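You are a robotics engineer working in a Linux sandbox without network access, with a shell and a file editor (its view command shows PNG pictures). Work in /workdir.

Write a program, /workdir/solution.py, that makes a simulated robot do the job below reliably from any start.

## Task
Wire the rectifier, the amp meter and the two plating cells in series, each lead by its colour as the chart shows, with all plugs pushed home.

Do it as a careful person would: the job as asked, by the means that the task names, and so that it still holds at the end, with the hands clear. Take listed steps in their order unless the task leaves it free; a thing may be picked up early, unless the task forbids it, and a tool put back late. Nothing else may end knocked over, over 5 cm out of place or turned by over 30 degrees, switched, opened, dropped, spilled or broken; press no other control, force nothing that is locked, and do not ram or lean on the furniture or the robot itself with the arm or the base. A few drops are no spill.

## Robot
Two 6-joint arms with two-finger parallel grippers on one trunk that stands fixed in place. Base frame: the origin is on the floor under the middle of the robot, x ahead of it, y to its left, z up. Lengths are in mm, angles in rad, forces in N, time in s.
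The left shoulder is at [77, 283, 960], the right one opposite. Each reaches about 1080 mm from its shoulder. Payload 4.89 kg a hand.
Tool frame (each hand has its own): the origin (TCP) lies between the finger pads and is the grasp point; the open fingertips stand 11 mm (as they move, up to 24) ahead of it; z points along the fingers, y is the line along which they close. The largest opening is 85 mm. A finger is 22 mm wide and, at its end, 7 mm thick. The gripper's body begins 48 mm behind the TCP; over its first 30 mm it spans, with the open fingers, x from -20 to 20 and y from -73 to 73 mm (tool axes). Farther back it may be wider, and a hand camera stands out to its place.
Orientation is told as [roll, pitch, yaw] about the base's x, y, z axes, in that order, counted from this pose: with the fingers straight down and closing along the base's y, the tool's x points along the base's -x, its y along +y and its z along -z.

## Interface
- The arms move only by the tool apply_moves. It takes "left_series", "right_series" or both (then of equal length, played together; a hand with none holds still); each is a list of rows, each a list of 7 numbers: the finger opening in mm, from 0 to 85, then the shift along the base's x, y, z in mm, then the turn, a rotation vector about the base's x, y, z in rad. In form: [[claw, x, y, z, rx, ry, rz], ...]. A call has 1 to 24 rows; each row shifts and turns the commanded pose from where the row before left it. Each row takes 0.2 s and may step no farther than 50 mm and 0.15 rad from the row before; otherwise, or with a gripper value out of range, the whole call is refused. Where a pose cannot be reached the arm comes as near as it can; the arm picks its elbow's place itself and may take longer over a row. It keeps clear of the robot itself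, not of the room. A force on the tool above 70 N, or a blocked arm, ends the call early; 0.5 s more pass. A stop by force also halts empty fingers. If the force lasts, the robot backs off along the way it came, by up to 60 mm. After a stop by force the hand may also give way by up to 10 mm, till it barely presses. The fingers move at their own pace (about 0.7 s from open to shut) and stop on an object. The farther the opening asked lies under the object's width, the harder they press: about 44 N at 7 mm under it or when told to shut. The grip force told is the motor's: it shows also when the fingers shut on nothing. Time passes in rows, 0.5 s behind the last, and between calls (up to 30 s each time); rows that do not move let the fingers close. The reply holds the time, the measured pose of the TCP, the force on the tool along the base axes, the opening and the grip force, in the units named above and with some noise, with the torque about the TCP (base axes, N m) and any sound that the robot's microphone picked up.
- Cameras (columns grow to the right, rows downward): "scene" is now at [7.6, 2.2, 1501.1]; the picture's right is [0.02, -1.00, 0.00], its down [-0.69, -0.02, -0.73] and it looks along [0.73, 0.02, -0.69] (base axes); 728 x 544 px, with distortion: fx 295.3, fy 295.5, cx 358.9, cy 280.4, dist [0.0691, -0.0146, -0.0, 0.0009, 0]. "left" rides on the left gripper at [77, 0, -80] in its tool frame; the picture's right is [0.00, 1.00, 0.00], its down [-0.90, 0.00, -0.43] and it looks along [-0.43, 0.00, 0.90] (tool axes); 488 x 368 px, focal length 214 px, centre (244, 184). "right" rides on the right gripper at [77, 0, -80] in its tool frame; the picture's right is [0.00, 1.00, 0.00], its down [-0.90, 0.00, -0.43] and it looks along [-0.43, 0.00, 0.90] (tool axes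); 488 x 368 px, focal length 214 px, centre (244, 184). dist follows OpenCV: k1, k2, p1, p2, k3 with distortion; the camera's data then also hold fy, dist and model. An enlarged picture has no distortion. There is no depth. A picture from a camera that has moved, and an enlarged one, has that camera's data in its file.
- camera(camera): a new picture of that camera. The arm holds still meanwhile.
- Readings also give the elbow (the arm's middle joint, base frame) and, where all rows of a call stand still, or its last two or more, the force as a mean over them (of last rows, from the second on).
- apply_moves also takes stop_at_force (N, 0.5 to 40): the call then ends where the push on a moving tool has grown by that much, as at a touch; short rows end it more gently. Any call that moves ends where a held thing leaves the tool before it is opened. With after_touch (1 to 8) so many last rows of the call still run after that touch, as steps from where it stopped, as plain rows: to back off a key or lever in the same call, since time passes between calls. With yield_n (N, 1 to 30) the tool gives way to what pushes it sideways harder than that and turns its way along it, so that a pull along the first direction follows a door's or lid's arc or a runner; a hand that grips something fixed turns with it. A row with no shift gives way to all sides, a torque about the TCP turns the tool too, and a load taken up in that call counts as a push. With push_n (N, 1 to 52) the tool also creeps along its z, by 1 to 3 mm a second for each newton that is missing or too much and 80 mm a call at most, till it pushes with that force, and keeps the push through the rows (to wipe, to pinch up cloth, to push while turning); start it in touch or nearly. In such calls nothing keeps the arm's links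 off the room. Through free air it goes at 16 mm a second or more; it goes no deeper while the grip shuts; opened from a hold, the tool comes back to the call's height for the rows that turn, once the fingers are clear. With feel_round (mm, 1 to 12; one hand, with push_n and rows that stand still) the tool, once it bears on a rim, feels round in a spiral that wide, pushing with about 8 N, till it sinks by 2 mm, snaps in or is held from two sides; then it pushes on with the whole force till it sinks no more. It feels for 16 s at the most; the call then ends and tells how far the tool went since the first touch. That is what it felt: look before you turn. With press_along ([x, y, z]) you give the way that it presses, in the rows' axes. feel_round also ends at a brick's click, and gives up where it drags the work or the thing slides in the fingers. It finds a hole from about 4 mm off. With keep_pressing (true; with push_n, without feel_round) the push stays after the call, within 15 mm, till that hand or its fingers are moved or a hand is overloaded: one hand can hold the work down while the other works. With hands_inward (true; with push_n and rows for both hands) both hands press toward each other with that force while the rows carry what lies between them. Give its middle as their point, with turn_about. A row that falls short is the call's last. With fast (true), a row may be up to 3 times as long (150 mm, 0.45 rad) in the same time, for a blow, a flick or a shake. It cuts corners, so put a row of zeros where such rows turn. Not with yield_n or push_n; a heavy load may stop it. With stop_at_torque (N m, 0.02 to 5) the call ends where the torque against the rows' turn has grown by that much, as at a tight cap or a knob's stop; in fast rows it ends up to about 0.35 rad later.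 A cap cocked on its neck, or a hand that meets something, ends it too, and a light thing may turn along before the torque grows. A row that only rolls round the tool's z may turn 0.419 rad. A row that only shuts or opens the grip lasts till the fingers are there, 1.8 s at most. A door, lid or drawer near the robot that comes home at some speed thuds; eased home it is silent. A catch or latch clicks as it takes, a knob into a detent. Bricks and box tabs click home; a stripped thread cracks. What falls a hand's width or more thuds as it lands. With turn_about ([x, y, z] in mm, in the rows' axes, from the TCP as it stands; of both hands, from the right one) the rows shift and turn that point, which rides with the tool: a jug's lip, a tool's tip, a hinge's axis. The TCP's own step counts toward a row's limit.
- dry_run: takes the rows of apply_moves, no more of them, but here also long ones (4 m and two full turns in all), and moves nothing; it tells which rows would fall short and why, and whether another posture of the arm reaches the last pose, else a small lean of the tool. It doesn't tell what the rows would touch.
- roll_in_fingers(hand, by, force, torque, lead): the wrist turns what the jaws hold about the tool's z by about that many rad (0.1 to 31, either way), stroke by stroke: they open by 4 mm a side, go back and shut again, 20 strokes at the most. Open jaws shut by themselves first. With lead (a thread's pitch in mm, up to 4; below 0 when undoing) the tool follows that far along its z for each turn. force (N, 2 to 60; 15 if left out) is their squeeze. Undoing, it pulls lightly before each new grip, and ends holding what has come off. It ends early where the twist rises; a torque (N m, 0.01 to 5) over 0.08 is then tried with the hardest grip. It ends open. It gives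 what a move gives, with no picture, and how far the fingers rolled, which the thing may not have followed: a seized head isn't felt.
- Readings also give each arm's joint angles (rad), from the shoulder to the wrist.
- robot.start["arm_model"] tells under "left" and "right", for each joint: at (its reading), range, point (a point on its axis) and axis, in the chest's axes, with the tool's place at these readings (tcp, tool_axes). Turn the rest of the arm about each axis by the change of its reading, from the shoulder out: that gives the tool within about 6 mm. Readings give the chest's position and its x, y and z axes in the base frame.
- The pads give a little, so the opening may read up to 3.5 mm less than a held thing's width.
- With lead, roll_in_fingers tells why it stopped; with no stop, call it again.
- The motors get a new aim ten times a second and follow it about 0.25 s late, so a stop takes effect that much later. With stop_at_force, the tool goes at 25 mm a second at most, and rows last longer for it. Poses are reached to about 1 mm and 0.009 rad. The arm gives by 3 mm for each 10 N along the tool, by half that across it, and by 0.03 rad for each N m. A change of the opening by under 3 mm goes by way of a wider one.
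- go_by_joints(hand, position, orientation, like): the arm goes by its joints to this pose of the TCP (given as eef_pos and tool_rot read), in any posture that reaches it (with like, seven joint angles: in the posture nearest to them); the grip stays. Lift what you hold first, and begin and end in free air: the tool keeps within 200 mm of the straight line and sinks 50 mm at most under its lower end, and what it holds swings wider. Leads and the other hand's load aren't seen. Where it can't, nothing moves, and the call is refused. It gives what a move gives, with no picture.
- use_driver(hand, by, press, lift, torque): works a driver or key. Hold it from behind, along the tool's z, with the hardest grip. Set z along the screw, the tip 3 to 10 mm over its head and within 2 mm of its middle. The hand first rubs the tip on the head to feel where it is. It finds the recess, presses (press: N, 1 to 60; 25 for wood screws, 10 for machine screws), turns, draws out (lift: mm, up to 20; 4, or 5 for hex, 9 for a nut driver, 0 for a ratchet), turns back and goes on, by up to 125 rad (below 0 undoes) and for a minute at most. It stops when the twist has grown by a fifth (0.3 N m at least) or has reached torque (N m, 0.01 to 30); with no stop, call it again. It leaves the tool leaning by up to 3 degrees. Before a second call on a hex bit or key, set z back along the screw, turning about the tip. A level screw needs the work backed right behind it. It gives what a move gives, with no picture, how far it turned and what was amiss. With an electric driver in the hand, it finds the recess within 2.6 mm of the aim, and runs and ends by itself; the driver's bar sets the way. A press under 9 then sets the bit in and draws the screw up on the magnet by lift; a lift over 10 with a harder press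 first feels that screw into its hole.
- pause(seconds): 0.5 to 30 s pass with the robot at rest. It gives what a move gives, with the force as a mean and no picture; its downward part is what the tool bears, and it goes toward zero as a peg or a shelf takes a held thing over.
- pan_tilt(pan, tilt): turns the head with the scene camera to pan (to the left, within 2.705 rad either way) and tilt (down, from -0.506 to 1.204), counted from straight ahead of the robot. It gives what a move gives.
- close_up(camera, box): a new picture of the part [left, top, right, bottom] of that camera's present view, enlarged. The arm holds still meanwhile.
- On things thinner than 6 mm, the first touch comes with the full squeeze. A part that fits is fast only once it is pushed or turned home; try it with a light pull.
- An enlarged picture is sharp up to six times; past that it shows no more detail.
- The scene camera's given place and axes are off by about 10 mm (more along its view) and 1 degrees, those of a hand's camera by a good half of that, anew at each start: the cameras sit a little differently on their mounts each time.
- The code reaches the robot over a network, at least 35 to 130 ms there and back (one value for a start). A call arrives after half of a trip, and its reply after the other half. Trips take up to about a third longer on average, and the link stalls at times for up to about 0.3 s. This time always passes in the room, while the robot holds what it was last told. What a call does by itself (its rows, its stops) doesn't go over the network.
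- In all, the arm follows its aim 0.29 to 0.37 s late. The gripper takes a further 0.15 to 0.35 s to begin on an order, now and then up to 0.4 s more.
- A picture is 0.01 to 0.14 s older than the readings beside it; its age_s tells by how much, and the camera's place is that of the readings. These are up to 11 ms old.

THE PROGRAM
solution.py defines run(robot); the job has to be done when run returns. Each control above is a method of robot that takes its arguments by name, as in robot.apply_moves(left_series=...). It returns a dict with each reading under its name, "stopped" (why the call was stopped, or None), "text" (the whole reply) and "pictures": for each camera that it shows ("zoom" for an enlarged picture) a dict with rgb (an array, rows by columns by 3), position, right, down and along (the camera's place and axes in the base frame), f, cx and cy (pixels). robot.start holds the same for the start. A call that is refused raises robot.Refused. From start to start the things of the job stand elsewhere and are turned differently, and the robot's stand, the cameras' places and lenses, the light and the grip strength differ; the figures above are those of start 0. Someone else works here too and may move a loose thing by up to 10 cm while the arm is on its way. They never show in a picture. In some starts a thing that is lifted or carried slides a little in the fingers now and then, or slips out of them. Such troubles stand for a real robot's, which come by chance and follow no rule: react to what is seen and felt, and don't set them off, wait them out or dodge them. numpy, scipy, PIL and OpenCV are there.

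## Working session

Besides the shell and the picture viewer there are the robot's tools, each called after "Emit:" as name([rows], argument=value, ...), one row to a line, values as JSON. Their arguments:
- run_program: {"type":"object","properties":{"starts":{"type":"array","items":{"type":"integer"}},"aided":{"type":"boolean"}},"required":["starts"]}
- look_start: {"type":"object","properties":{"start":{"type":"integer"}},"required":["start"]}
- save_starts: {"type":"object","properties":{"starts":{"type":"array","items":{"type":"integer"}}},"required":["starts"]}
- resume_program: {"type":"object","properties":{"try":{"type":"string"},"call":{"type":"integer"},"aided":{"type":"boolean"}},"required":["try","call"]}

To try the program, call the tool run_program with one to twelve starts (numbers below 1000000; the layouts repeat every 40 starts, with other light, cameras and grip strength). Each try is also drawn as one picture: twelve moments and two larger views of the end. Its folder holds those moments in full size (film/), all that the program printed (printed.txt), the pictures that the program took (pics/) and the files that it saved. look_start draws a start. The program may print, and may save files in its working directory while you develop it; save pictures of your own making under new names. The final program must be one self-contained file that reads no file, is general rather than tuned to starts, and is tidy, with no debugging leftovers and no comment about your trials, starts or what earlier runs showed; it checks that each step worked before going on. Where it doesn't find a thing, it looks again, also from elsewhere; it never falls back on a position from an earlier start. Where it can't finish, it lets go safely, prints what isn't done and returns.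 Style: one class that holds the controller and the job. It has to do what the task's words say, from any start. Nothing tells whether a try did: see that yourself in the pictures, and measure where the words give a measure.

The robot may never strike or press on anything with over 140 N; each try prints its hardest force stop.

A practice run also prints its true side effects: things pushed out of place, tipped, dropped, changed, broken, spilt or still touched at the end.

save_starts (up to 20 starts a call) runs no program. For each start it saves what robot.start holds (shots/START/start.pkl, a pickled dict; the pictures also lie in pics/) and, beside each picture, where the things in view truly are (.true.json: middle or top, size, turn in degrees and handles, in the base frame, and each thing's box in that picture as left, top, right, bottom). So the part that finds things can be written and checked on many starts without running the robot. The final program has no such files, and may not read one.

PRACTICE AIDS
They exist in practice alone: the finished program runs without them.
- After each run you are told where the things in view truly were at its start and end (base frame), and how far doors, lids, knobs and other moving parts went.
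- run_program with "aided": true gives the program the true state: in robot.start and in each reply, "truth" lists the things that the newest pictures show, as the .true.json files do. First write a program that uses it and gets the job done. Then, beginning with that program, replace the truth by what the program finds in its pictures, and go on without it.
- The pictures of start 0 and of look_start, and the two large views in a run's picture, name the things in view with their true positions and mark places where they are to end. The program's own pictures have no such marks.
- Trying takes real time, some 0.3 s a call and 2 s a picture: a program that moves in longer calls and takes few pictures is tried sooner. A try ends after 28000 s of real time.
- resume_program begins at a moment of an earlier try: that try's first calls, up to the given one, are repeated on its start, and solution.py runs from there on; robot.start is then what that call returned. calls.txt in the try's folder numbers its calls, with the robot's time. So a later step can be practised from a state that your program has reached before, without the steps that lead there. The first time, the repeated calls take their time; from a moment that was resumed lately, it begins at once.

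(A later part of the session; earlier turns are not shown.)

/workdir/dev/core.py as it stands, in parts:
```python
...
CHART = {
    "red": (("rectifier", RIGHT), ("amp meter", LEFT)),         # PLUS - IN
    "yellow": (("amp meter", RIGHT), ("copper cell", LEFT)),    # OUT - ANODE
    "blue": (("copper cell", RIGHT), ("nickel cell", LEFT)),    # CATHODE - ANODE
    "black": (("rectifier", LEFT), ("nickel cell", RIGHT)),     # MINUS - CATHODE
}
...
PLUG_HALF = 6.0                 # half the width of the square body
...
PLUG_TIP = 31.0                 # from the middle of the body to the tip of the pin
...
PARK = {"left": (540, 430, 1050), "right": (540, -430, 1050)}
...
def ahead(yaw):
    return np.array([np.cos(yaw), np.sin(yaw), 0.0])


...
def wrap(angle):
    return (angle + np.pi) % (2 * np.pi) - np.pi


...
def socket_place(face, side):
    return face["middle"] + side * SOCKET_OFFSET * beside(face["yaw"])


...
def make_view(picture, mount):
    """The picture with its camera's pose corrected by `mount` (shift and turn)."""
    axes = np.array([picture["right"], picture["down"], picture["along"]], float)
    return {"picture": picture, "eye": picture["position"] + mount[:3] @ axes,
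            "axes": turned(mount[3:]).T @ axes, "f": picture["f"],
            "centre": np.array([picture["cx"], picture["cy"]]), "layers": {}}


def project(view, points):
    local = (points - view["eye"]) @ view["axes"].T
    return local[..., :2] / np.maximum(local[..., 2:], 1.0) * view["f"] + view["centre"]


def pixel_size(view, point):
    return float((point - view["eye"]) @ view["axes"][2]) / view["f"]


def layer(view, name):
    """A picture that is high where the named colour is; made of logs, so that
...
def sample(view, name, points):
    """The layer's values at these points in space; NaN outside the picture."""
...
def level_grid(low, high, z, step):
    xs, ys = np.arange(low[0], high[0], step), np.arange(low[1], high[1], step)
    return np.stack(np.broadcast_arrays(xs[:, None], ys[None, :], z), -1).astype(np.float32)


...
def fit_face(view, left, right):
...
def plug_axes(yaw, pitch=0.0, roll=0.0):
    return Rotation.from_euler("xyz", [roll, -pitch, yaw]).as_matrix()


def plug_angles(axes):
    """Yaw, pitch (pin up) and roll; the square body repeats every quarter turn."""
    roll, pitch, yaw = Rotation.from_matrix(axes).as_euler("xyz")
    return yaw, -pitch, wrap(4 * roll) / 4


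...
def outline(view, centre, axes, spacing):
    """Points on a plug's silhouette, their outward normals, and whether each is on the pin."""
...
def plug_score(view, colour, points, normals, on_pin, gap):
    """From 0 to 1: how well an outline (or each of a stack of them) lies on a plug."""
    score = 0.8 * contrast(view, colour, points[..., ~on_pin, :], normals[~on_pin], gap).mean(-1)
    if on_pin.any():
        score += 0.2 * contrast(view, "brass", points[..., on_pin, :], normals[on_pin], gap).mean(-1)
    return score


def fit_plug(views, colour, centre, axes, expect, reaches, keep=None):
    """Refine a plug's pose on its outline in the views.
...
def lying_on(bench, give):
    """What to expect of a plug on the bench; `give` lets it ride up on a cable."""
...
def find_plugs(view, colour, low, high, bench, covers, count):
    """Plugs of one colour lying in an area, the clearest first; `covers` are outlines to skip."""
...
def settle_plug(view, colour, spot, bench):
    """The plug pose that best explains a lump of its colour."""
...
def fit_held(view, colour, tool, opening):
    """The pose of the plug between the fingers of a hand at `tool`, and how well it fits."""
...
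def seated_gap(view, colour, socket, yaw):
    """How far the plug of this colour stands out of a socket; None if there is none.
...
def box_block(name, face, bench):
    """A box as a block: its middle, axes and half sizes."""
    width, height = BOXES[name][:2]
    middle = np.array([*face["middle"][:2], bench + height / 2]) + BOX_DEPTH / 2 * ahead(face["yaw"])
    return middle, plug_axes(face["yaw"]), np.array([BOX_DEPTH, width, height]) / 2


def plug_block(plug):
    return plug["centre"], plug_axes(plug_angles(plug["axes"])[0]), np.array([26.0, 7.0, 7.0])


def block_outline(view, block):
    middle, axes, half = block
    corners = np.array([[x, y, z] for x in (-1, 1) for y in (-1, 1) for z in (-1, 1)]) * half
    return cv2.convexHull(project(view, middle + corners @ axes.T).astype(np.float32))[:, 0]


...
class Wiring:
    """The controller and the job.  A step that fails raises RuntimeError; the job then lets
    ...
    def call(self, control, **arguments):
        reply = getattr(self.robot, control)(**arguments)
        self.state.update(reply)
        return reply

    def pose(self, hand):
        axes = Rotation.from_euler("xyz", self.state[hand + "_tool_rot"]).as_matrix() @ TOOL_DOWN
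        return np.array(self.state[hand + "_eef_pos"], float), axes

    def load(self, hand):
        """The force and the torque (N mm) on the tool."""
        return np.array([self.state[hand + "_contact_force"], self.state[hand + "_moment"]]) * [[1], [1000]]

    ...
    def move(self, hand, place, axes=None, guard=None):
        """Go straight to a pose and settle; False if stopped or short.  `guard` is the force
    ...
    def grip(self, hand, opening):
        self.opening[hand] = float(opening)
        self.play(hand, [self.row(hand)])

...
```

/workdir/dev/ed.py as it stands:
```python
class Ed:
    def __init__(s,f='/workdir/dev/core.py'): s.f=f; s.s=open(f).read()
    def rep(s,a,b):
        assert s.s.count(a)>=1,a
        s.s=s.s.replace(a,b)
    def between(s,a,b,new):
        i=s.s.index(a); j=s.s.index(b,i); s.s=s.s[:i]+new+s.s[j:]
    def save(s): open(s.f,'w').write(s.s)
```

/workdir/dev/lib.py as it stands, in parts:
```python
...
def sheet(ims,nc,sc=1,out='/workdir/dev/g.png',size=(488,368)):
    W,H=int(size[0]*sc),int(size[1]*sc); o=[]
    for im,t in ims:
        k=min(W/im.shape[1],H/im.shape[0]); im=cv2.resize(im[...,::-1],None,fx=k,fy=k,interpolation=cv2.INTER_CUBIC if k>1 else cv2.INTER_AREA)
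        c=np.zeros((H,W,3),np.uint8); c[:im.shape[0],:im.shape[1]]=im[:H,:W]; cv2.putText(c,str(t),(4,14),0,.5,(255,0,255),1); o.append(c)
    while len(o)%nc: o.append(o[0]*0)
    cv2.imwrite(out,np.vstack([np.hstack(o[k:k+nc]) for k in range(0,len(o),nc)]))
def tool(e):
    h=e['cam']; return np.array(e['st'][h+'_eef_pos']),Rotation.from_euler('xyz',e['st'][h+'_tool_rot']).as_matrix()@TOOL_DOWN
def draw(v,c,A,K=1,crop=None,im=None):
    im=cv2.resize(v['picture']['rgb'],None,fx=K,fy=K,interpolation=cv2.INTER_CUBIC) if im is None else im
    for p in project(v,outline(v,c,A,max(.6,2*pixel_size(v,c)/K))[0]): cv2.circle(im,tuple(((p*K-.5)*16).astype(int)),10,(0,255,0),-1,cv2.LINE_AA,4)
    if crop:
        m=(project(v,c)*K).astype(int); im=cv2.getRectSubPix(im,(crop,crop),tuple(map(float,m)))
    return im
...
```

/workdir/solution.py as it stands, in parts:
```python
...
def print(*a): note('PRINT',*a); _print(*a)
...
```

View /workdir/dev/g.png

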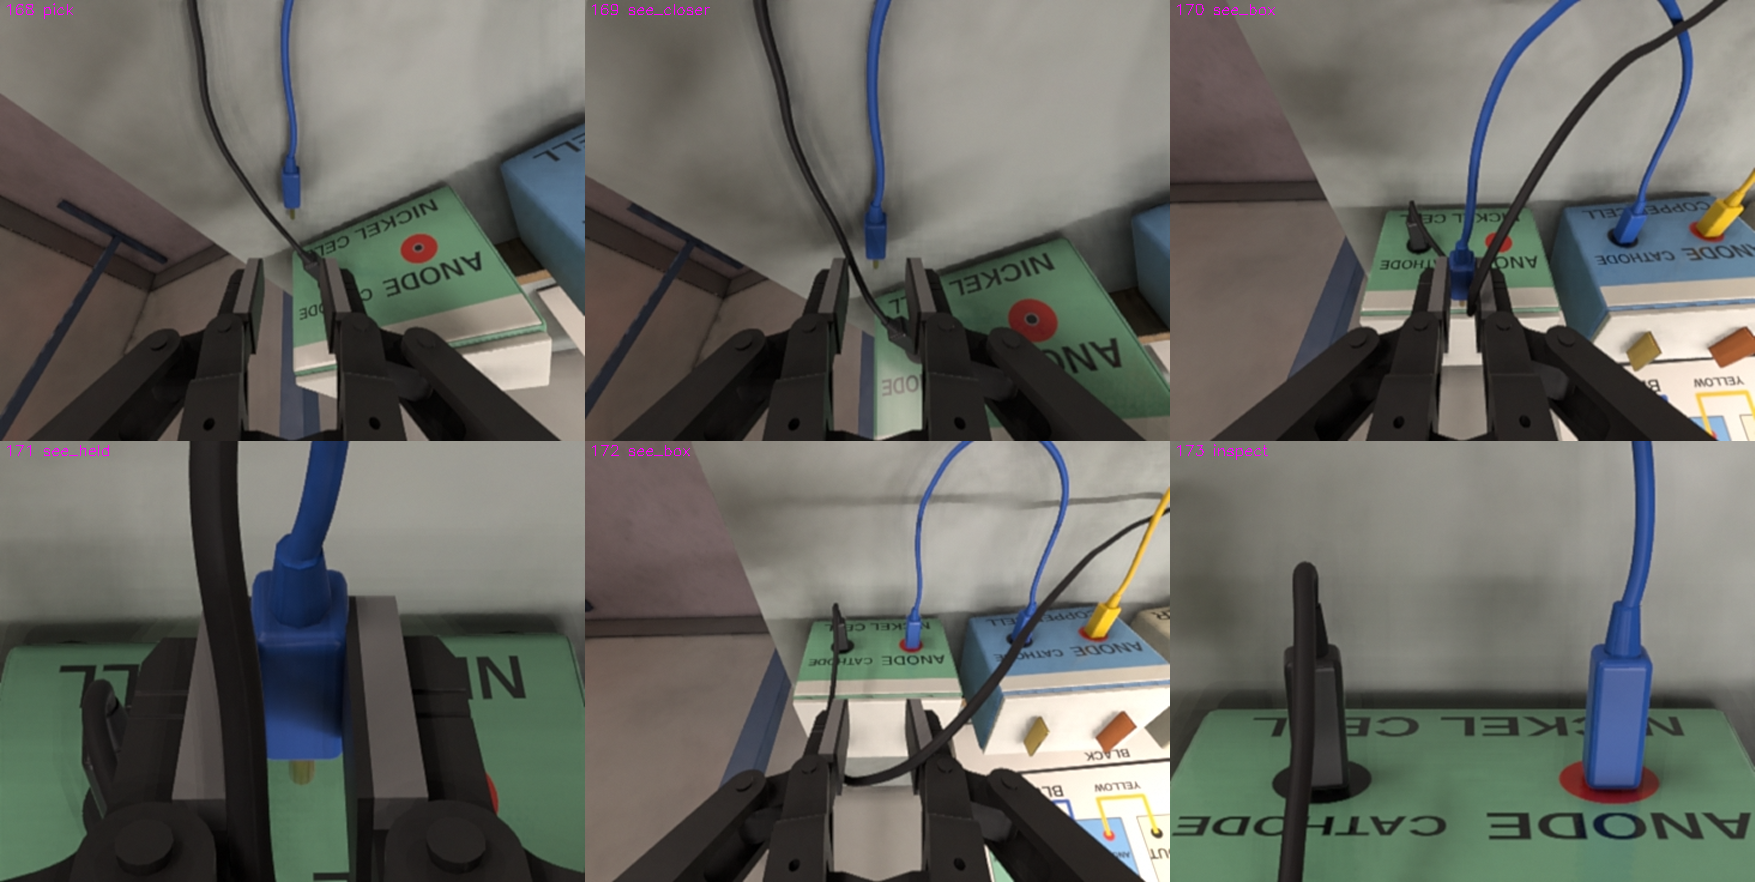

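```bash
cd /workdir; cat > dev/t_hook.py <<'E'

def run(robot):
    w=Wiring.__new__(Wiring); w.robot=robot; w.state=dict(robot.start); h='right'
    w.opening={k:float(w.state[k+'_finger_gap']) for k in PARK}; w.opening[h]=28.
    pics=[]
    def say(t):
        w.call('pause',seconds=.5); print(t,w.pose(h)[0].round(),w.load(h)[0],w.state[h+'_finger_gap'])
        pics.append(w.call('camera',camera=h)['pictures'][h]['rgb'])
    low,ax=w.pose(h); say('start')
    top=np.append(low[:2],1030)
    print(w.move(h,top,guard=3), w.state['stopped']); say('risen')
    here=w.pose(h)[0]
    w.move(h,np.append(low[:2],880),guard=8); say('down')
    w.grip(h,85); say('wide')
    print(w.move(h,top,guard=3), w.state['stopped']); say('risen')
    if w.pose(h)[0][2]<1025:
        w.move(h,np.append(low[:2],880),guard=8)
        w.move(h,np.append(low[:2]-[40,40],880),guard=8); say('aside')
        print(w.move(h,top-[40,40,0],guard=3), w.state['stopped']); say('risen')
    while len(pics)%4: pics.append(pics[0]*0)
    cv2.imwrite('sheet.png',np.vstack([np.hstack(pics[k:k+4]) for k in range(0,len(pics),4)])[...,::-1])
E
cat dev/core.py dev/t_hook.py > solution.py; sed -n 464,476p runs/013_start7/calls.txt
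```

```text
464 665.0 s apply_moves
465 666.2 s apply_moves
466 667.5 s apply_moves
467 668.8 s apply_moves
468 670.0 s apply_moves
469 671.2 s apply_moves
470 672.5 s apply_moves
471 674.6 s apply_moves
472 676.0 s apply_moves
473 677.1 s apply_moves
474 678.5 s apply_moves
475 679.5 s apply_moves
476 679.6 s camera
```

Emit:
resume_program(try="013_start12", call=814)

```text
start 12: the program ran to its end; ended at 1274 s after 15 calls; force stops 0; side effects: none; picture: runs/014_start12/film.png
truly, at the start (base frame, mm): red lead middle [681.0, 47.0, 743.0]; red plug middle [739.0, 130.0, 746.0], turned -63.0 degrees; red plug middle [782.0, 46.0, 746.0], turned -63.0 degrees; yellow lead middle [617.0, -126.0, 746.0]; yellow plug middle [673.0, -41.0, 746.0], turned -61.0 degrees; yellow plug middle [718.0, -125.0, 746.0], turned -62.0 degrees; blue lead middle [716.0, -237.0, 743.0]; blue plug middle [817.0, -237.0, 746.0], turned -118.0 degrees; blue plug middle [773.0, -321.0, 746.0], turned -118.0 degrees; black lead middle [628.0, -99.0, 742.0]; black plug middle [750.0, 212.0, 746.0], turned -85.0 degrees; black plug middle [798.0, -386.0, 746.0], turned -85.0 degrees
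truly, at the end (base frame, mm): red lead middle [766.0, 24.0, 773.0]; red plug middle [852.0, 87.0, 785.0], turned -85.0 degrees; red plug middle [855.0, -25.0, 785.0], turned -80.0 degrees; yellow lead middle [777.0, -145.0, 773.0]; yellow plug middle [865.0, -87.0, 785.0], turned -81.0 degrees; yellow plug middle [865.0, -187.0, 785.0], turned -85.0 degrees; blue lead middle [784.0, -301.0, 770.0]; blue plug middle [871.0, -250.0, 785.0], turned -85.0 degrees; blue plug middle [872.0, -348.0, 785.0], turned -91.0 degrees; black lead middle [780.0, -139.0, 780.0]; black plug middle [846.0, 151.0, 785.0], turned -85.0 degrees; black plug middle [872.0, -412.0, 785.0], turned -90.0 degrees; nickel cell middle [934.0, -380.0, 801.0], turned -90.0 degrees; copper cell middle [930.0, -213.0, 801.0], turned -85.0 degrees; amp meter middle [922.0, -46.0, 794.0], turned -80.0 degrees
start [ 861. -346.  913.] [-0.2 -1.9 -3.6] 27.6
False stopped in row 1 (right hand): the force on the tool changed by as much as was asked; the commanded pose now lies on the row's line, as far along as the tool got
risen [ 861. -345.  926.] [-1.6 -1.7 -5. ] 27.6
down [ 861. -347.  882.] [-0.6  1.   0.6] 27.6
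wide [ 862. -347.  882.] [-0.3 -0.1 -0.4] 85.0
True None
risen [ 861. -346. 1030.] [ 0.4 -0.4 -0.7] 85.0
```

View /workdir/runs/014_start12/sheet.png

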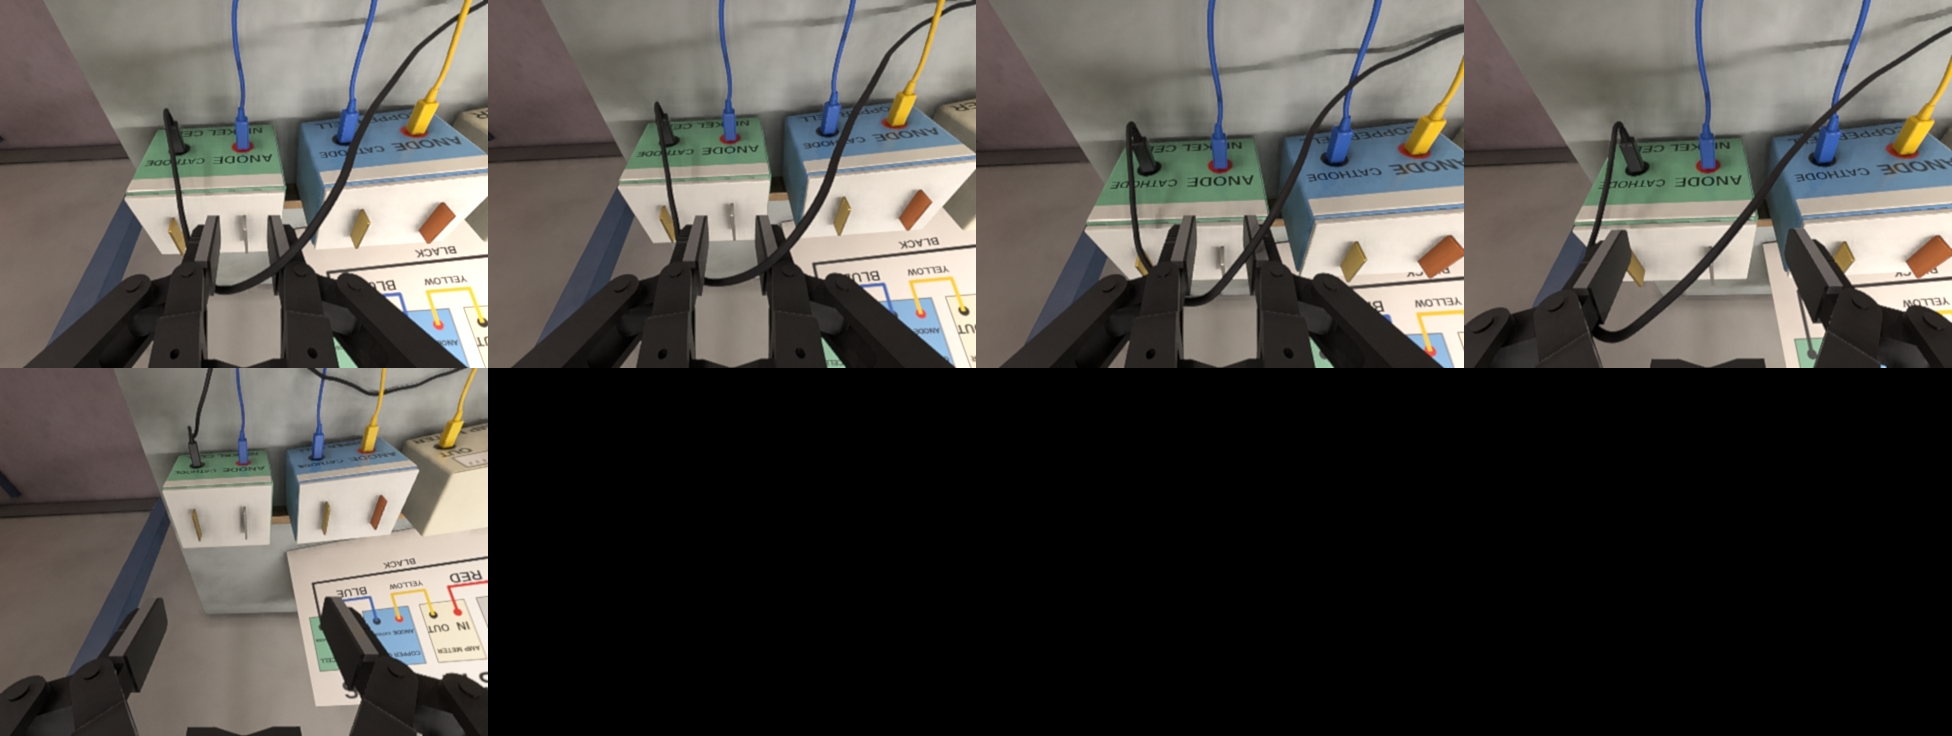

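```bash
cd /workdir/dev; cp core.py core_v1.py; cat > e1.py <<'E'
from ed import Ed
e=Ed()
e.rep('''def contrast(view, name''','''def floored(view, name, points):
    """The view with this layer nowhere far under its usual value at these points, so that
    a lead of another colour makes no edges in it."""
    floor = np.nanmedian(sample(view, name, points)) - 0.1
    return dict(view, layers=dict(view["layers"], **{name: np.fmax(layer(view, name), floor)}))


def contrast(view, name''')
e.rep('''        return []
    flat = np.fmax(flat, np.nanmedian(flat))
''','''        return []
    view, flat = floored(view, colour, grid), np.fmax(flat, np.nanmedian(flat))
''')
e.rep('''    gaps = np.arange(-3.0, PLUG_TIP''','''    view = floored(view, colour, level_grid(home - (35, 25, 0), home + (-5, 25, 0), home[2], 2.0))
    gaps = np.arange(-3.0, PLUG_TIP''')
e.save()
E
python e1.py; cat > x.py <<'E'
from lib import *
import core,core_v1
log=load('../runs/013_start7')
for i in (56,63,64,100,101,102,103,106,113,116,117):
    e=log[i]; 
    for M in (core_v1,core):
        v=M.make_view(e['pic'],e['mount']); b=e['bench'][e['cam']]
        cov=[M.block_outline(v,M.box_block(n,f,b)) for n,f in e['faces'].items()]
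        for s,g in e['gaps'].items():
            f=e['faces'][s[0]]; cov.append(M.block_outline(v,M.plug_block(dict(centre=socket_place(f,s[1])-15.3*ahead(f['yaw']),axes=plug_axes(f['yaw'])))))
        lo,hi=(np.array([540,-400]),np.array([940,600])) if e['cam']=='scene' else (np.array([690,-200]),np.array([830,-60]))
        P=M.find_plugs(v,'black',lo,hi,b,cov,8)
        print(i,e['tag'],M.__name__,[(p['centre'][:2].round().tolist(),round(np.degrees(plug_angles(p['axes'])[0])),round(p['score'],2)) for p in P[:3]])
    print('    true',[(t['centre'],t['yaw']+90) for t in e['st']['truth'] if t['name']=='black plug'])
e=log[112]; f=e['faces']['nickel cell']
for M in (core_v1,core):
    v=M.make_view(e['pic'],e['mount']); g=fit_face(v,socket_place(f,1),socket_place(f,-1))
    print([M.seated_gap(v,c,socket_place(g,s),g['yaw']) for c,s in(('black',-1),('blue',1))])
E
python x.py; cat e_seat.py | head -30; cat e_plugs.py | head -40
```

```text
56 survey core_v1 [([789.0, 472.0], -2, 0.91), ([752.0, -129.0], 167, 0.7), ([547.0, -162.0], 7, 0.64)]
56 survey core [([789.0, 472.0], -2, 0.91), ([751.0, -128.0], 167, 0.7), ([547.0, -162.0], 7, 0.64)]
    true [([791.0, 469.0, 746.0], -1.0), ([777.0, -131.0, 746.0], -1.0)]
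63 survey core_v1 [([752.0, -128.0], 167, 0.7), ([547.0, -162.0], 7, 0.63), ([879.0, -59.0], 10, 0.55)]
63 survey core [([751.0, -128.0], 167, 0.7), ([547.0, -162.0], 7, 0.63), ([903.0, -91.0], 153, 0.5)]
    true [([870.0, 344.0, 785.0], 1.0), ([777.0, -131.0, 746.0], -1.0)]
64 survey core_v1 [([752.0, -129.0], 166, 0.7), ([547.0, -163.0], 2, 0.66), ([886.0, 36.0], -47, 0.65)]
64 survey core [([751.0, -129.0], 166, 0.7), ([547.0, -163.0], 2, 0.66), ([868.0, -159.0], 99, 0.57)]
    true [([870.0, 344.0, 785.0], 1.0), ([777.0, -131.0, 746.0], -1.0)]
100 survey core_v1 [([751.0, -129.0], 166, 0.7), ([547.0, -163.0], 3, 0.67), ([885.0, 36.0], -47, 0.66)]
100 survey core [([751.0, -129.0], 165, 0.69), ([547.0, -163.0], 3, 0.67), ([960.0, 230.0], -171, 0.6)]
    true [([870.0, 344.0, 785.0], 1.0), ([777.0, -131.0, 746.0], -1.0)]
101 survey core_v1 [([753.0, -129.0], 167, 0.71), ([547.0, -162.0], 7, 0.63), ([880.0, -160.0], 69, 0.58)]
101 survey core [([751.0, -129.0], 167, 0.7), ([547.0, -162.0], 7, 0.63), ([880.0, -161.0], 70, 0.58)]
    true [([870.0, 344.0, 785.0], 1.0), ([777.0, -131.0, 746.0], -1.0)]
102 pick core_v1 [([751.0, -128.0], 164, 0.63), ([794.0, -130.0], -23, 0.54), ([836.0, -179.0], 171, 0.52)]
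102 pick core [([751.0, -128.0], 163, 0.62), ([836.0, -179.0], 171, 0.52)]
    true [([870.0, 344.0, 785.0], 1.0), ([777.0, -131.0, 746.0], -1.0)]
103 see_closer core_v1 [([757.0, -129.0], 166, 0.67), ([835.0, -121.0], 176, 0.62)]
103 see_closer core [([757.0, -129.0], 166, 0.66), ([835.0, -121.0], 176, 0.62)]
    true [([870.0, 344.0, 785.0], 1.0), ([777.0, -131.0, 746.0], -1.0)]
106 survey core_v1 [([774.0, -142.0], -13, 0.9), ([547.0, -163.0], 6, 0.64), ([874.0, 6.0], 104, 0.63)]
106 survey core [([774.0, -142.0], -13, 0.9), ([547.0, -163.0], 6, 0.64), ([875.0, 5.0], 104, 0.62)]
    true [([870.0, 344.0, 785.0], 1.0), ([777.0, -143.0, 746.0], -13.0)]
113 survey core_v1 [([867.0, -58.0], -83, 0.69), ([900.0, -108.0], -175, 0.65), ([855.0, -217.0], -69, 0.65)]
113 survey core [([867.0, -58.0], -83, 0.69), ([900.0, -108.0], -176, 0.65), ([549.0, -168.0], -16, 0.63)]
    true [([870.0, 344.0, 785.0], 1.0), ([850.0, -217.0, 785.0], 2.0)]
116 survey core_v1 [([866.0, -56.0], -80, 0.66), ([868.0, 7.0], -52, 0.66), ([857.0, -222.0], -69, 0.65)]
116 survey core [([867.0, -56.0], -80, 0.67), ([901.0, -108.0], -176, 0.64), ([549.0, -168.0], -14, 0.61)]
    true [([870.0, 344.0, 785.0], 1.0), ([850.0, -217.0, 785.0], 2.0)]
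117 survey core_v1 [([867.0, -63.0], -84, 0.7), ([547.0, -163.0], 3, 0.68), ([901.0, -109.0], -174, 0.67)]
117 survey core [([866.0, -62.0], -84, 0.7), ([547.0, -163.0], 3, 0.68), ([901.0, -109.0], -175, 0.68)]
    true [([870.0, 344.0, 785.0], 1.0), ([850.0, -217.0, 785.0], 2.0)]
[None, 0.990170241962447]
[None, 0.990170241962447]
from lib import *
import core
cols={s:c for c,ss in CHART.items() for s in ss}
for s in (1,3,6,10):
    log=load(f'../runs/010_start{s}'); out=[]
    for i,e in enumerate(log):
        if e['tag']=='inspect' and log[i-2]['tag']=='see_box':
            v=view(e); f=e['faces'][e['name']]; g=fit_face(v,socket_place(f,1),socket_place(f,-1)); o=f"q{g['quality']:.2f} d{np.linalg.norm(g['middle']-f['middle']):.1f}"
            for side in (1,-1):
                c=cols[e['name'],side]; gap=seated_gap(v,c,socket_place(g,side),g['yaw']); o+=f" {c[:3]} {core.SC[-1]:.2f}"+('' if gap is None else f' [{gap:.1f}]')
            out.append(o)
    print(s,' | '.join(out))
from lib import *
import time
def tr(e,col): 
    return [(np.array(t['centre'])-2.5*ahead(np.radians(t['yaw']+90)),t['yaw']+90,t['tilt']) for t in e['st']['truth'] if t['name']==col+' plug']
for run in sys.argv[1:]:
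    log=load(run)
    for i,e in enumerate(log):
        if e['tag'] not in('plugs','plugs2'): continue
        v=view(e); m=np.array([f['middle'] for f in e['faces'].values()])
        lo,hi=(m[:,0].min()-330,m[:,1].min()-200),(m[:,0].max()+80,m[:,1].max()+200)
        fs=name_faces(find_faces(v,(lo[0]+250,lo[1]),hi,785.5,5),{})
        mount=least_squares(lambda x:np.append([project(make_view(e['pic'],x),np.array([socket_place(e['faces'][n],s) for s in(1,-1)]))-f['pixels'] for n,f in fs.items()],0.7*x/[8,8,8,.015,.015,.015]),np.zeros(6),x_scale='jac').x
        v=make_view(e['pic'],mount); t0=time.time(); out=[]
        for col in CHART:
            ps=find_plugs(v,col,lo,hi,740,box_covers(v,e['faces'],740),6); T=tr(e,col); o=[]
            for p in ps:
                d=[np.linalg.norm(p['centre']-t[0]) for t in T]; k=int(np.argmin(d)); y,_,r=np.degrees(plug_angles(p['axes']))
                o.append(f"{p['score']:.2f}:{d[k]:.0f}mm,{(y-T[k][1]+180)%360-180:.0f}d"+(f",r{r:.0f}" if abs(r)>15 else ''))
            out.append(col[:3]+' '+' '.join(o))
        print(run[-7:],e['tag'],round(v['f']),f'{time.time()-t0:.1f}s',' | '.join(out))
```

```bash
cd /workdir/dev; cat > x.py <<'E'
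from lib import *
log=load('../runs/013_start7'); ims=[]
for i in (56,102,103):
    e=log[i]; v=view(e); c=np.array([774.5,-131,746]); 
    ims.append((draw(v,c,plug_axes(0),4,400),i))
    l=layer(v,'black'); m=project(v,c); t=cv2.getRectSubPix(np.clip((l+6.3)*90,0,255).astype(np.uint8),(100,100),tuple(map(float,m)))
    ims.append((cv2.cvtColor(t,cv2.COLOR_GRAY2RGB),i))
sheet(ims,6,1,size=(300,300))
E
python x.py
```

```text
(no output)
```

View /workdir/dev/g.png

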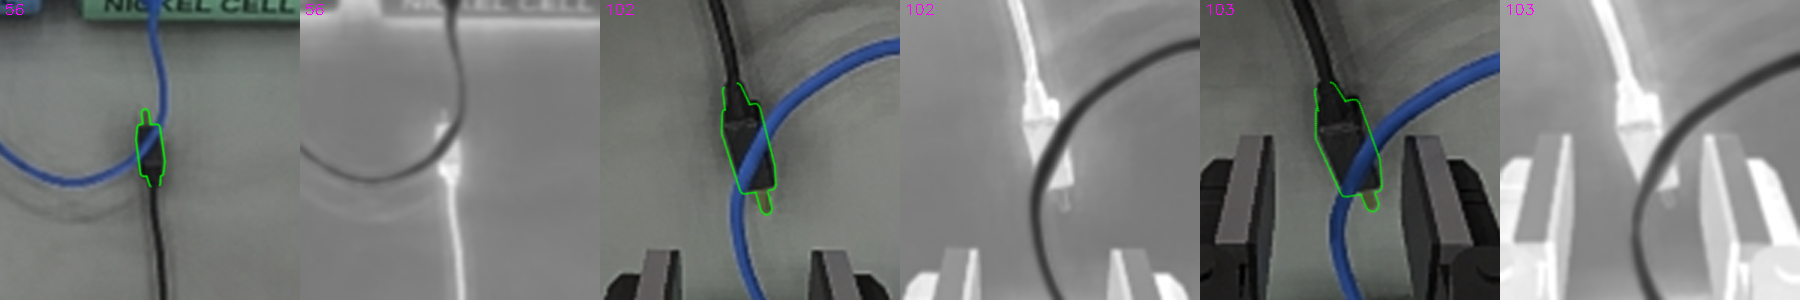

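```bash
cd /workdir/dev; nproc; cat > e_find.py <<'E'
from lib import *
import importlib,time,os
from multiprocessing import Pool
M=importlib.import_module(sys.argv[1])
cv2.setNumThreads(1)
def one(run):
    log=load(run); out=[]; last=None; t0=time.process_time(); n=0
    for i,e in enumerate(log):
        if e['tag'] not in('survey','pick','search') or 'truth' not in e['st']: continue
        T=[t for t in e['st']['truth'] if t['name'].endswith(' plug') and t['name'].split()[0] in CHART]
        key=(e['tag'],e['pic']['f'],str([t['centre'] for t in T]))
        if key==last or (i>60 and 'start12' in run and i%6): continue
        last=key
        v=M.make_view(e['pic'],e['mount']); b=e['bench'][e['cam']]
        cov=[M.block_outline(v,M.box_block(k,f,b)) for k,f in e['faces'].items()]
        for s,g in e['gaps'].items():
            f=e['faces'][s[0]]; cov.append(M.block_outline(v,M.plug_block(dict(centre=socket_place(f,s[1])-15.3*ahead(f['yaw']),axes=plug_axes(f['yaw'])))))
        m=np.array([f['middle'][:2] for f in e['faces'].values()])
        for col in CHART:
            if all(s in e['gaps'] for s in CHART[col]) or (e['tag']=='pick' and col!=e['colour']): continue
            ts=[t for t in T if t['name']==col+' plug' and t['centre'][2]<760]
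            if e['tag']=='pick':
                p=tool(e)[0]; lo,hi=p-70,p+70
                if not ts: continue
            else: lo,hi=m.min(0)-(330,220),m.max(0)+(60,220)
            P=M.find_plugs(v,col,lo,hi,b,cov,8); n+=1; used=set()
            for t in ts:
                c=np.array(t['centre']); 
                near=[k for k,q in enumerate(P) if np.linalg.norm(q['centre']+2.5*q['axes'][:,0]-c)<(9 if e['cam']=='scene' else 4)]
                used|=set(near[:1])
                if e['tag']=='pick' and np.linalg.norm((c-p)[:2])>40: continue
                if near:
                    q=P[near[0]]; dy=np.degrees(wrap(plug_angles(q['axes'])[0]-np.radians(t['yaw']+90)))
                    out.append(('true',e['tag'],col,q['score'],run[-11:],i,round(dy)))
                else: out.append(('true',e['tag'],col,0,run[-11:],i,0))
            g=[q for k,q in enumerate(P) if k not in used]
            out.append(('ghost',e['tag'],col,g[0]['score'] if g else 0,run[-11:],i,g[0]['centre'][:2].round().tolist() if g else 0))
    return out,(time.process_time()-t0)/max(n,1)
runs=sorted(sum((glob.glob(a) for a in sys.argv[2:]),[]))
R=Pool(os.cpu_count()).map(one,runs,1); out=sum((r[0] for r in R),[]); print('s per search',np.mean([r[1] for r in R]))
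for tag in('survey','pick','search'):
    for kind in('true','ghost'):
        o=sorted([x for x in out if x[0]==kind and x[1]==tag],key=lambda x:x[3],reverse=kind=='ghost')
        if o: print(tag,kind,len(o),'pct',np.percentile([x[3] for x in o],[2,10,50,90,98]),[(x[2][:3],round(x[3],2),x[4].replace('start',''),x[5],x[6]) for x in o[:9]])
print('turned',[(x[2][:3],round(x[3],2),x[4].replace('start',''),x[5],x[6]) for x in out if x[0]=='true' and abs(x[6])>12][:20])
E
time python e_find.py core '../runs/012_*' '../runs/013_*'
```

```text
2
s per search 0.30070510797781214
survey true 533 pct [0.   0.83 0.9  0.94 0.95] [('bla', 0, '/013_7', 56, 0), ('bla', 0, '/013_7', 63, 0), ('bla', 0, '/013_7', 64, 0), ('bla', 0, '/013_7', 65, 0), ('bla', 0, '/013_7', 66, 0), ('bla', 0, '/013_7', 67, 0), ('bla', 0, '/013_7', 68, 0), ('bla', 0, '/013_7', 69, 0), ('bla', 0, '/013_7', 70, 0)]
survey ghost 321 pct [0.   0.   0.51 0.68 0.71] [('bla', 0.75, '/012_5', 55, [733.0, 74.0]), ('yel', 0.73, '/013_8', 28, [632.0, 82.0]), ('bla', 0.72, '013_12', 37, [871.0, -247.0]), ('bla', 0.72, '/012_5', 62, [730.0, 84.0]), ('bla', 0.72, '/013_7', 100, [959.0, -95.0]), ('bla', 0.72, '/013_7', 94, [959.0, -95.0]), ('bla', 0.71, '/013_7', 113, [868.0, -61.0]), ('bla', 0.71, '/013_7', 117, [866.0, -62.0]), ('bla', 0.7, '013_11', 20, [812.0, -22.0])]
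pick true 113 pct [0.   0.84 0.92 0.96 0.96] [('bla', 0, '/012_4', 44, 0), ('yel', 0, '013_11', 21, 0), ('bla', 0, '013_11', 57, 0), ('bla', 0, '/013_7', 102, 0), ('bla', 0.71, '013_12', 66, 0), ('bla', 0.78, '013_12', 126, 1), ('bla', 0.82, '/012_2', 63, 0), ('blu', 0.83, '/013_9', 14, 0), ('blu', 0.83, '/012_2', 28, 0)]
pick ghost 113 pct [0.   0.   0.   0.47 0.7 ] [('bla', 0.76, '/012_4', 44, [748.0, 325.0]), ('bla', 0.75, '013_11', 57, [715.0, -233.0]), ('yel', 0.74, '013_11', 21, [709.0, -155.0]), ('bla', 0.57, '/012_1', 56, [787.0, -462.0]), ('bla', 0.56, '/013_7', 102, [750.0, -126.0]), ('bla', 0.51, '/012_5', 63, [688.0, 365.0]), ('bla', 0.5, '/012_5', 56, [892.0, -244.0]), ('bla', 0.5, '/013_8', 29, [623.0, -206.0]), ('red', 0.49, '013_10', 21, [598.0, 80.0])]
turned [('bla', 0.89, '/012_6', 48, -18), ('bla', 0.86, '/012_6', 55, 90), ('bla', 0.89, '/012_6', 55, -21), ('bla', 0.91, '/012_6', 56, -21), ('bla', 0.85, '/012_6', 62, 91), ('bla', 0.88, '/012_6', 63, 90), ('bla', 0.9, '013_10', 48, 18), ('bla', 0.86, '013_10', 55, -13)]
real	1m17.821s
user	2m22.844s
sys	0m2.175s
```

```bash
cd /workdir/dev; cat > e1.py <<'E'
from ed import Ed
e=Ed()
e.between('def settle_plug(','def fit_held(','''def settle_plug(view, colour, spot, bench):
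    """The plug pose that best explains a lump of its colour."""
    shifts = level_grid((-16, -6), (16.1, 6.1), 0, 2.0).reshape(-1, 3)
    around = sample(view, colour, spot + level_grid((-20, -20), (20.1, 20.1), 0, 2.0))
    full = max(np.nanmax(around[7:14, 7:14]) - np.nanmedian(around), 0.4)
    guesses = []
    for yaw in np.arange(-np.pi, np.pi, np.pi / 15):
        points, normals, on_pin = outline(view, spot, plug_axes(yaw), 2.2)
        moved = shifts @ plug_axes(yaw).T
        scores = plug_score(view, colour, points + moved[:, None], normals, on_pin, 2.2, full)
        guesses.append((scores.max(), yaw, spot + moved[scores.argmax()]))
    best = max(guesses, key=lambda guess: guess[0])
    rival = max((guess for guess in guesses if abs(wrap(guess[1] - best[1])) > 1.2),
                key=lambda guess: guess[0])
    plugs = []
    for (_, yaw, start), roll in ((best, 0.0), (best, np.pi / 4), (rival, 0.0)):
        centre, axes, _ = fit_plug([view], colour, start, plug_axes(yaw, 0, roll),
                                   lying_on(bench, 0.3), (3.5, 2.5, 1.5))
        gap = max(1.4 * pixel_size(view, centre), 1.2)
        sleeve, pin = (sample(view, colour, centre + np.linspace(*span, 5)[:, None] * axes[:, 0]).mean()
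                       for span in ((-18, -28), (24, 36)))
        score = (0.8 * plug_score(view, colour, *outline(view, centre, axes, 1.0), gap, full)
                 + 0.2 * np.tanh(np.nan_to_num(sleeve - pin) / (0.4 * full)))
        plugs.append({"colour": colour, "centre": centre, "axes": axes, "score": float(score)})
    return max(plugs, key=lambda plug: plug["score"])


''')
e.between('def plug_score(','def fit_plug(','''def plug_score(view, colour, points, normals, on_pin, gap, full=0.75):
    """From 0 to 1: how well an outline (or each of a stack of them) lies on a plug
    whose colour stands out by `full`."""
    score = 0.8 * contrast(view, colour, points[..., ~on_pin, :], normals[~on_pin], gap, 0.4 * full).mean(-1)
    if on_pin.any():
        score += 0.2 * contrast(view, "brass", points[..., on_pin, :], normals[on_pin], gap).mean(-1)
    return score


''')
e.rep('def contrast(view, name, points, normals, gap):','def contrast(view, name, points, normals, gap, clear=0.3):')
e.rep('return np.tanh(np.nan_to_num(fall) / 0.3)','return np.tanh(np.nan_to_num(fall) / clear)')
e.rep('if plug["score"] > 0.45:','if plug["score"] > 0.4:')
e.save()
E
python e1.py; time python e_find.py core '../runs/012_*' '../runs/013_*' 2>&1 | cut -c1-700
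```

```text
s per search 0.33764168365151787
survey true 533 pct [0.   0.82 0.88 0.92 0.93] [('bla', 0, '/013_7', 64, 0), ('bla', 0, '/013_7', 66, 0), ('bla', 0, '/013_7', 68, 0), ('bla', 0, '/013_7', 70, 0), ('bla', 0, '/013_7', 72, 0), ('bla', 0, '/013_7', 74, 0), ('bla', 0, '/013_7', 76, 0), ('bla', 0, '/013_7', 78, 0), ('bla', 0, '/013_7', 80, 0)]
survey ghost 321 pct [0.   0.   0.64 0.74 0.76] [('bla', 0.81, '/013_7', 117, [866.0, -61.0]), ('bla', 0.77, '/013_7', 113, [867.0, -57.0]), ('bla', 0.77, '/013_7', 100, [546.0, -163.0]), ('bla', 0.77, '/012_5', 34, [612.0, 102.0]), ('bla', 0.76, '/013_7', 90, [547.0, -163.0]), ('bla', 0.76, '/013_7', 64, [547.0, -163.0]), ('bla', 0.76, '/013_7', 99, [961.0, -95.0]), ('bla', 0.75, '/013_7', 92, [547.0, -163.0]), ('bla', 0.75, '/012_5', 27, [880.0, -162.0])]
pick true 113 pct [0.79 0.84 0.91 0.95 0.96] [('bla', 0.71, '013_12', 66, 0), ('bla', 0.74, '/013_7', 102, 0), ('bla', 0.78, '013_12', 126, 1), ('yel', 0.8, '/012_2', 14, 1), ('bla', 0.81, '/013_3', 63, 1), ('yel', 0.82, '/013_9', 49, 1), ('bla', 0.82, '013_11', 57, -1), ('bla', 0.83, '/012_4', 65, 0), ('blu', 0.83, '/013_9', 14, 0)]
pick ghost 113 pct [0.   0.   0.   0.46 0.6 ] [('red', 0.77, '013_10', 21, [598.0, 80.0]), ('red', 0.69, '/013_3', 21, [646.0, -35.0]), ('bla', 0.6, '/012_5', 56, [892.0, -244.0]), ('bla', 0.58, '/012_1', 56, [787.0, -461.0]), ('bla', 0.56, '/012_0', 63, [783.0, -363.0]), ('bla', 0.55, '/013_9', 56, [865.0, -264.0]), ('bla', 0.51, '/012_1', 63, [740.0, 65.0]), ('bla', 0.47, '/012_5', 63, [710.0, 367.0]), ('bla', 0.47, '/013_8', 29, [623.0, -206.0])]
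turned [('bla', 0.9, '/012_6', 48, -18), ('bla', 0.86, '/012_6', 55, 91), ('bla', 0.89, '/012_6', 55, -21), ('bla', 0.92, '/012_6', 56, -21), ('bla', 0.81, '/012_6', 62, 91), ('bla', 0.84, '/012_6', 63, 90), ('bla', 0.9, '013_10', 48, 18), ('bla', 0.83, '013_10', 55, -13)]
real	1m29.315s
user	2m37.630s
sys	0m2.029s
```

```bash
cd /workdir/dev; cat > e1.py <<'E'
from ed import Ed
e=Ed()
e.rep('''    full = max(np.nanmax(around[7:14, 7:14]) - np.nanmedian(around), 0.4)
''','''    ground = np.nanmedian(around)
    full = max(np.nanmax(around[7:14, 7:14]) - ground, 0.75)
    top = level_grid((-12, -4.5), (12.1, 4.6), PLUG_HALF / 2, 1.5)
''')
e.rep('''        plugs.append({"colour": colour, "centre": centre, "axes": axes, "score": float(score)})
''','''        filled = np.clip(np.nan_to_num(sample(view, colour, centre + top @ axes.T) - ground) / (0.6 * full), 0, 1)
        score *= 0.5 + 0.5 * filled.mean()
        plugs.append({"colour": colour, "centre": centre, "axes": axes, "score": float(score)})
''')
e.save()
E
python e1.py; sed -i "s/o\[:9\]/o[:12]/; s/if key==last or/if key==last or ('start7' in run and 66<i<100) or/" e_find.py; time python e_find.py core '../runs/012_*' '../runs/013_*' 2>&1 | cut -c1-800
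```

```text
s per search 0.3435475560586315
survey true 499 pct [0.76 0.83 0.88 0.92 0.93] [('bla', 0, '/013_7', 56, 0), ('bla', 0, '/013_7', 63, 0), ('bla', 0, '/013_7', 64, 0), ('bla', 0, '/013_7', 65, 0), ('bla', 0, '/013_7', 66, 0), ('bla', 0, '/013_7', 101, 0), ('yel', 0.72, '/013_8', 28, -3), ('yel', 0.76, '/013_8', 21, -2), ('bla', 0.76, '/013_3', 34, -1), ('bla', 0.76, '/013_3', 48, -1), ('bla', 0.76, '/013_3', 41, -1), ('bla', 0.77, '/013_3', 55, -1)]
survey ghost 287 pct [0.   0.   0.   0.64 0.69] [('bla', 0.72, '/013_7', 106, [962.0, -95.0]), ('bla', 0.71, '/013_7', 56, [961.0, -95.0]), ('bla', 0.7, '/013_7', 63, [960.0, -95.0]), ('bla', 0.7, '/013_7', 117, [905.0, -108.0]), ('bla', 0.69, '/012_2', 62, [549.0, -310.0]), ('bla', 0.69, '/013_7', 65, [959.0, -95.0]), ('bla', 0.69, '/012_0', 27, [858.0, -242.0]), ('yel', 0.68, '/012_2', 20, [894.0, -136.0]), ('bla', 0.68, '/013_9', 55, [546.0, -267.0]), ('bla', 0.68, '/013_9', 62, [545.0, -266.0]), ('bla', 0.67, '/013_9', 27, [545.0, -267.0]), ('bla', 0.67, '/013_7', 66, [547.0, -163.0])]
pick true 113 pct [0.72 0.81 0.91 0.95 0.96] [('bla', 0.59, '/013_7', 102, 0), ('bla', 0.67, '013_12', 66, 0), ('bla', 0.72, '013_12', 126, 1), ('bla', 0.74, '013_11', 57, -1), ('bla', 0.75, '/012_0', 56, 0), ('bla', 0.76, '/012_4', 65, 0), ('bla', 0.76, '/012_4', 44, 0), ('bla', 0.77, '/012_4', 72, 1), ('bla', 0.8, '/013_3', 63, 1), ('yel', 0.8, '/012_2', 14, 1), ('bla', 0.81, '/013_8', 29, 0), ('bla', 0.81, '/012_6', 63, 90)]
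pick ghost 113 pct [0.   0.   0.   0.   0.44] [('bla', 0.51, '/012_1', 56, [787.0, -461.0]), ('bla', 0.44, '/012_5', 56, [890.0, -245.0]), ('bla', 0.44, '/013_7', 102, [723.0, -125.0]), ('bla', 0.43, '/012_0', 56, [881.0, 245.0]), ('bla', 0.43, '/013_9', 56, [865.0, -264.0]), ('bla', 0.41, '/012_0', 63, [783.0, -363.0]), ('bla', 0.41, '/012_4', 44, [725.0, 319.0]), ('bla', 0.41, '/012_4', 72, [724.0, 320.0]), ('bla', 0.41, '/012_5', 63, [710.0, 367.0]), ('yel', 0, '/012_0', 14, 0), ('yel', 0, '/012_0', 21, 0), ('red', 0, '/012_0', 28, 0)]
turned [('bla', 0.9, '/012_6', 48, -18), ('bla', 0.86, '/012_6', 55, 91), ('bla', 0.89, '/012_6', 55, -21), ('bla', 0.92, '/012_6', 56, -21), ('bla', 0.81, '/012_6', 62, 91), ('bla', 0.81, '/012_6', 63, 90), ('bla', 0.9, '013_10', 48, 18), ('bla', 0.83, '013_10', 55, -13)]
real	1m14.566s
user	2m23.822s
sys	0m1.541s
```

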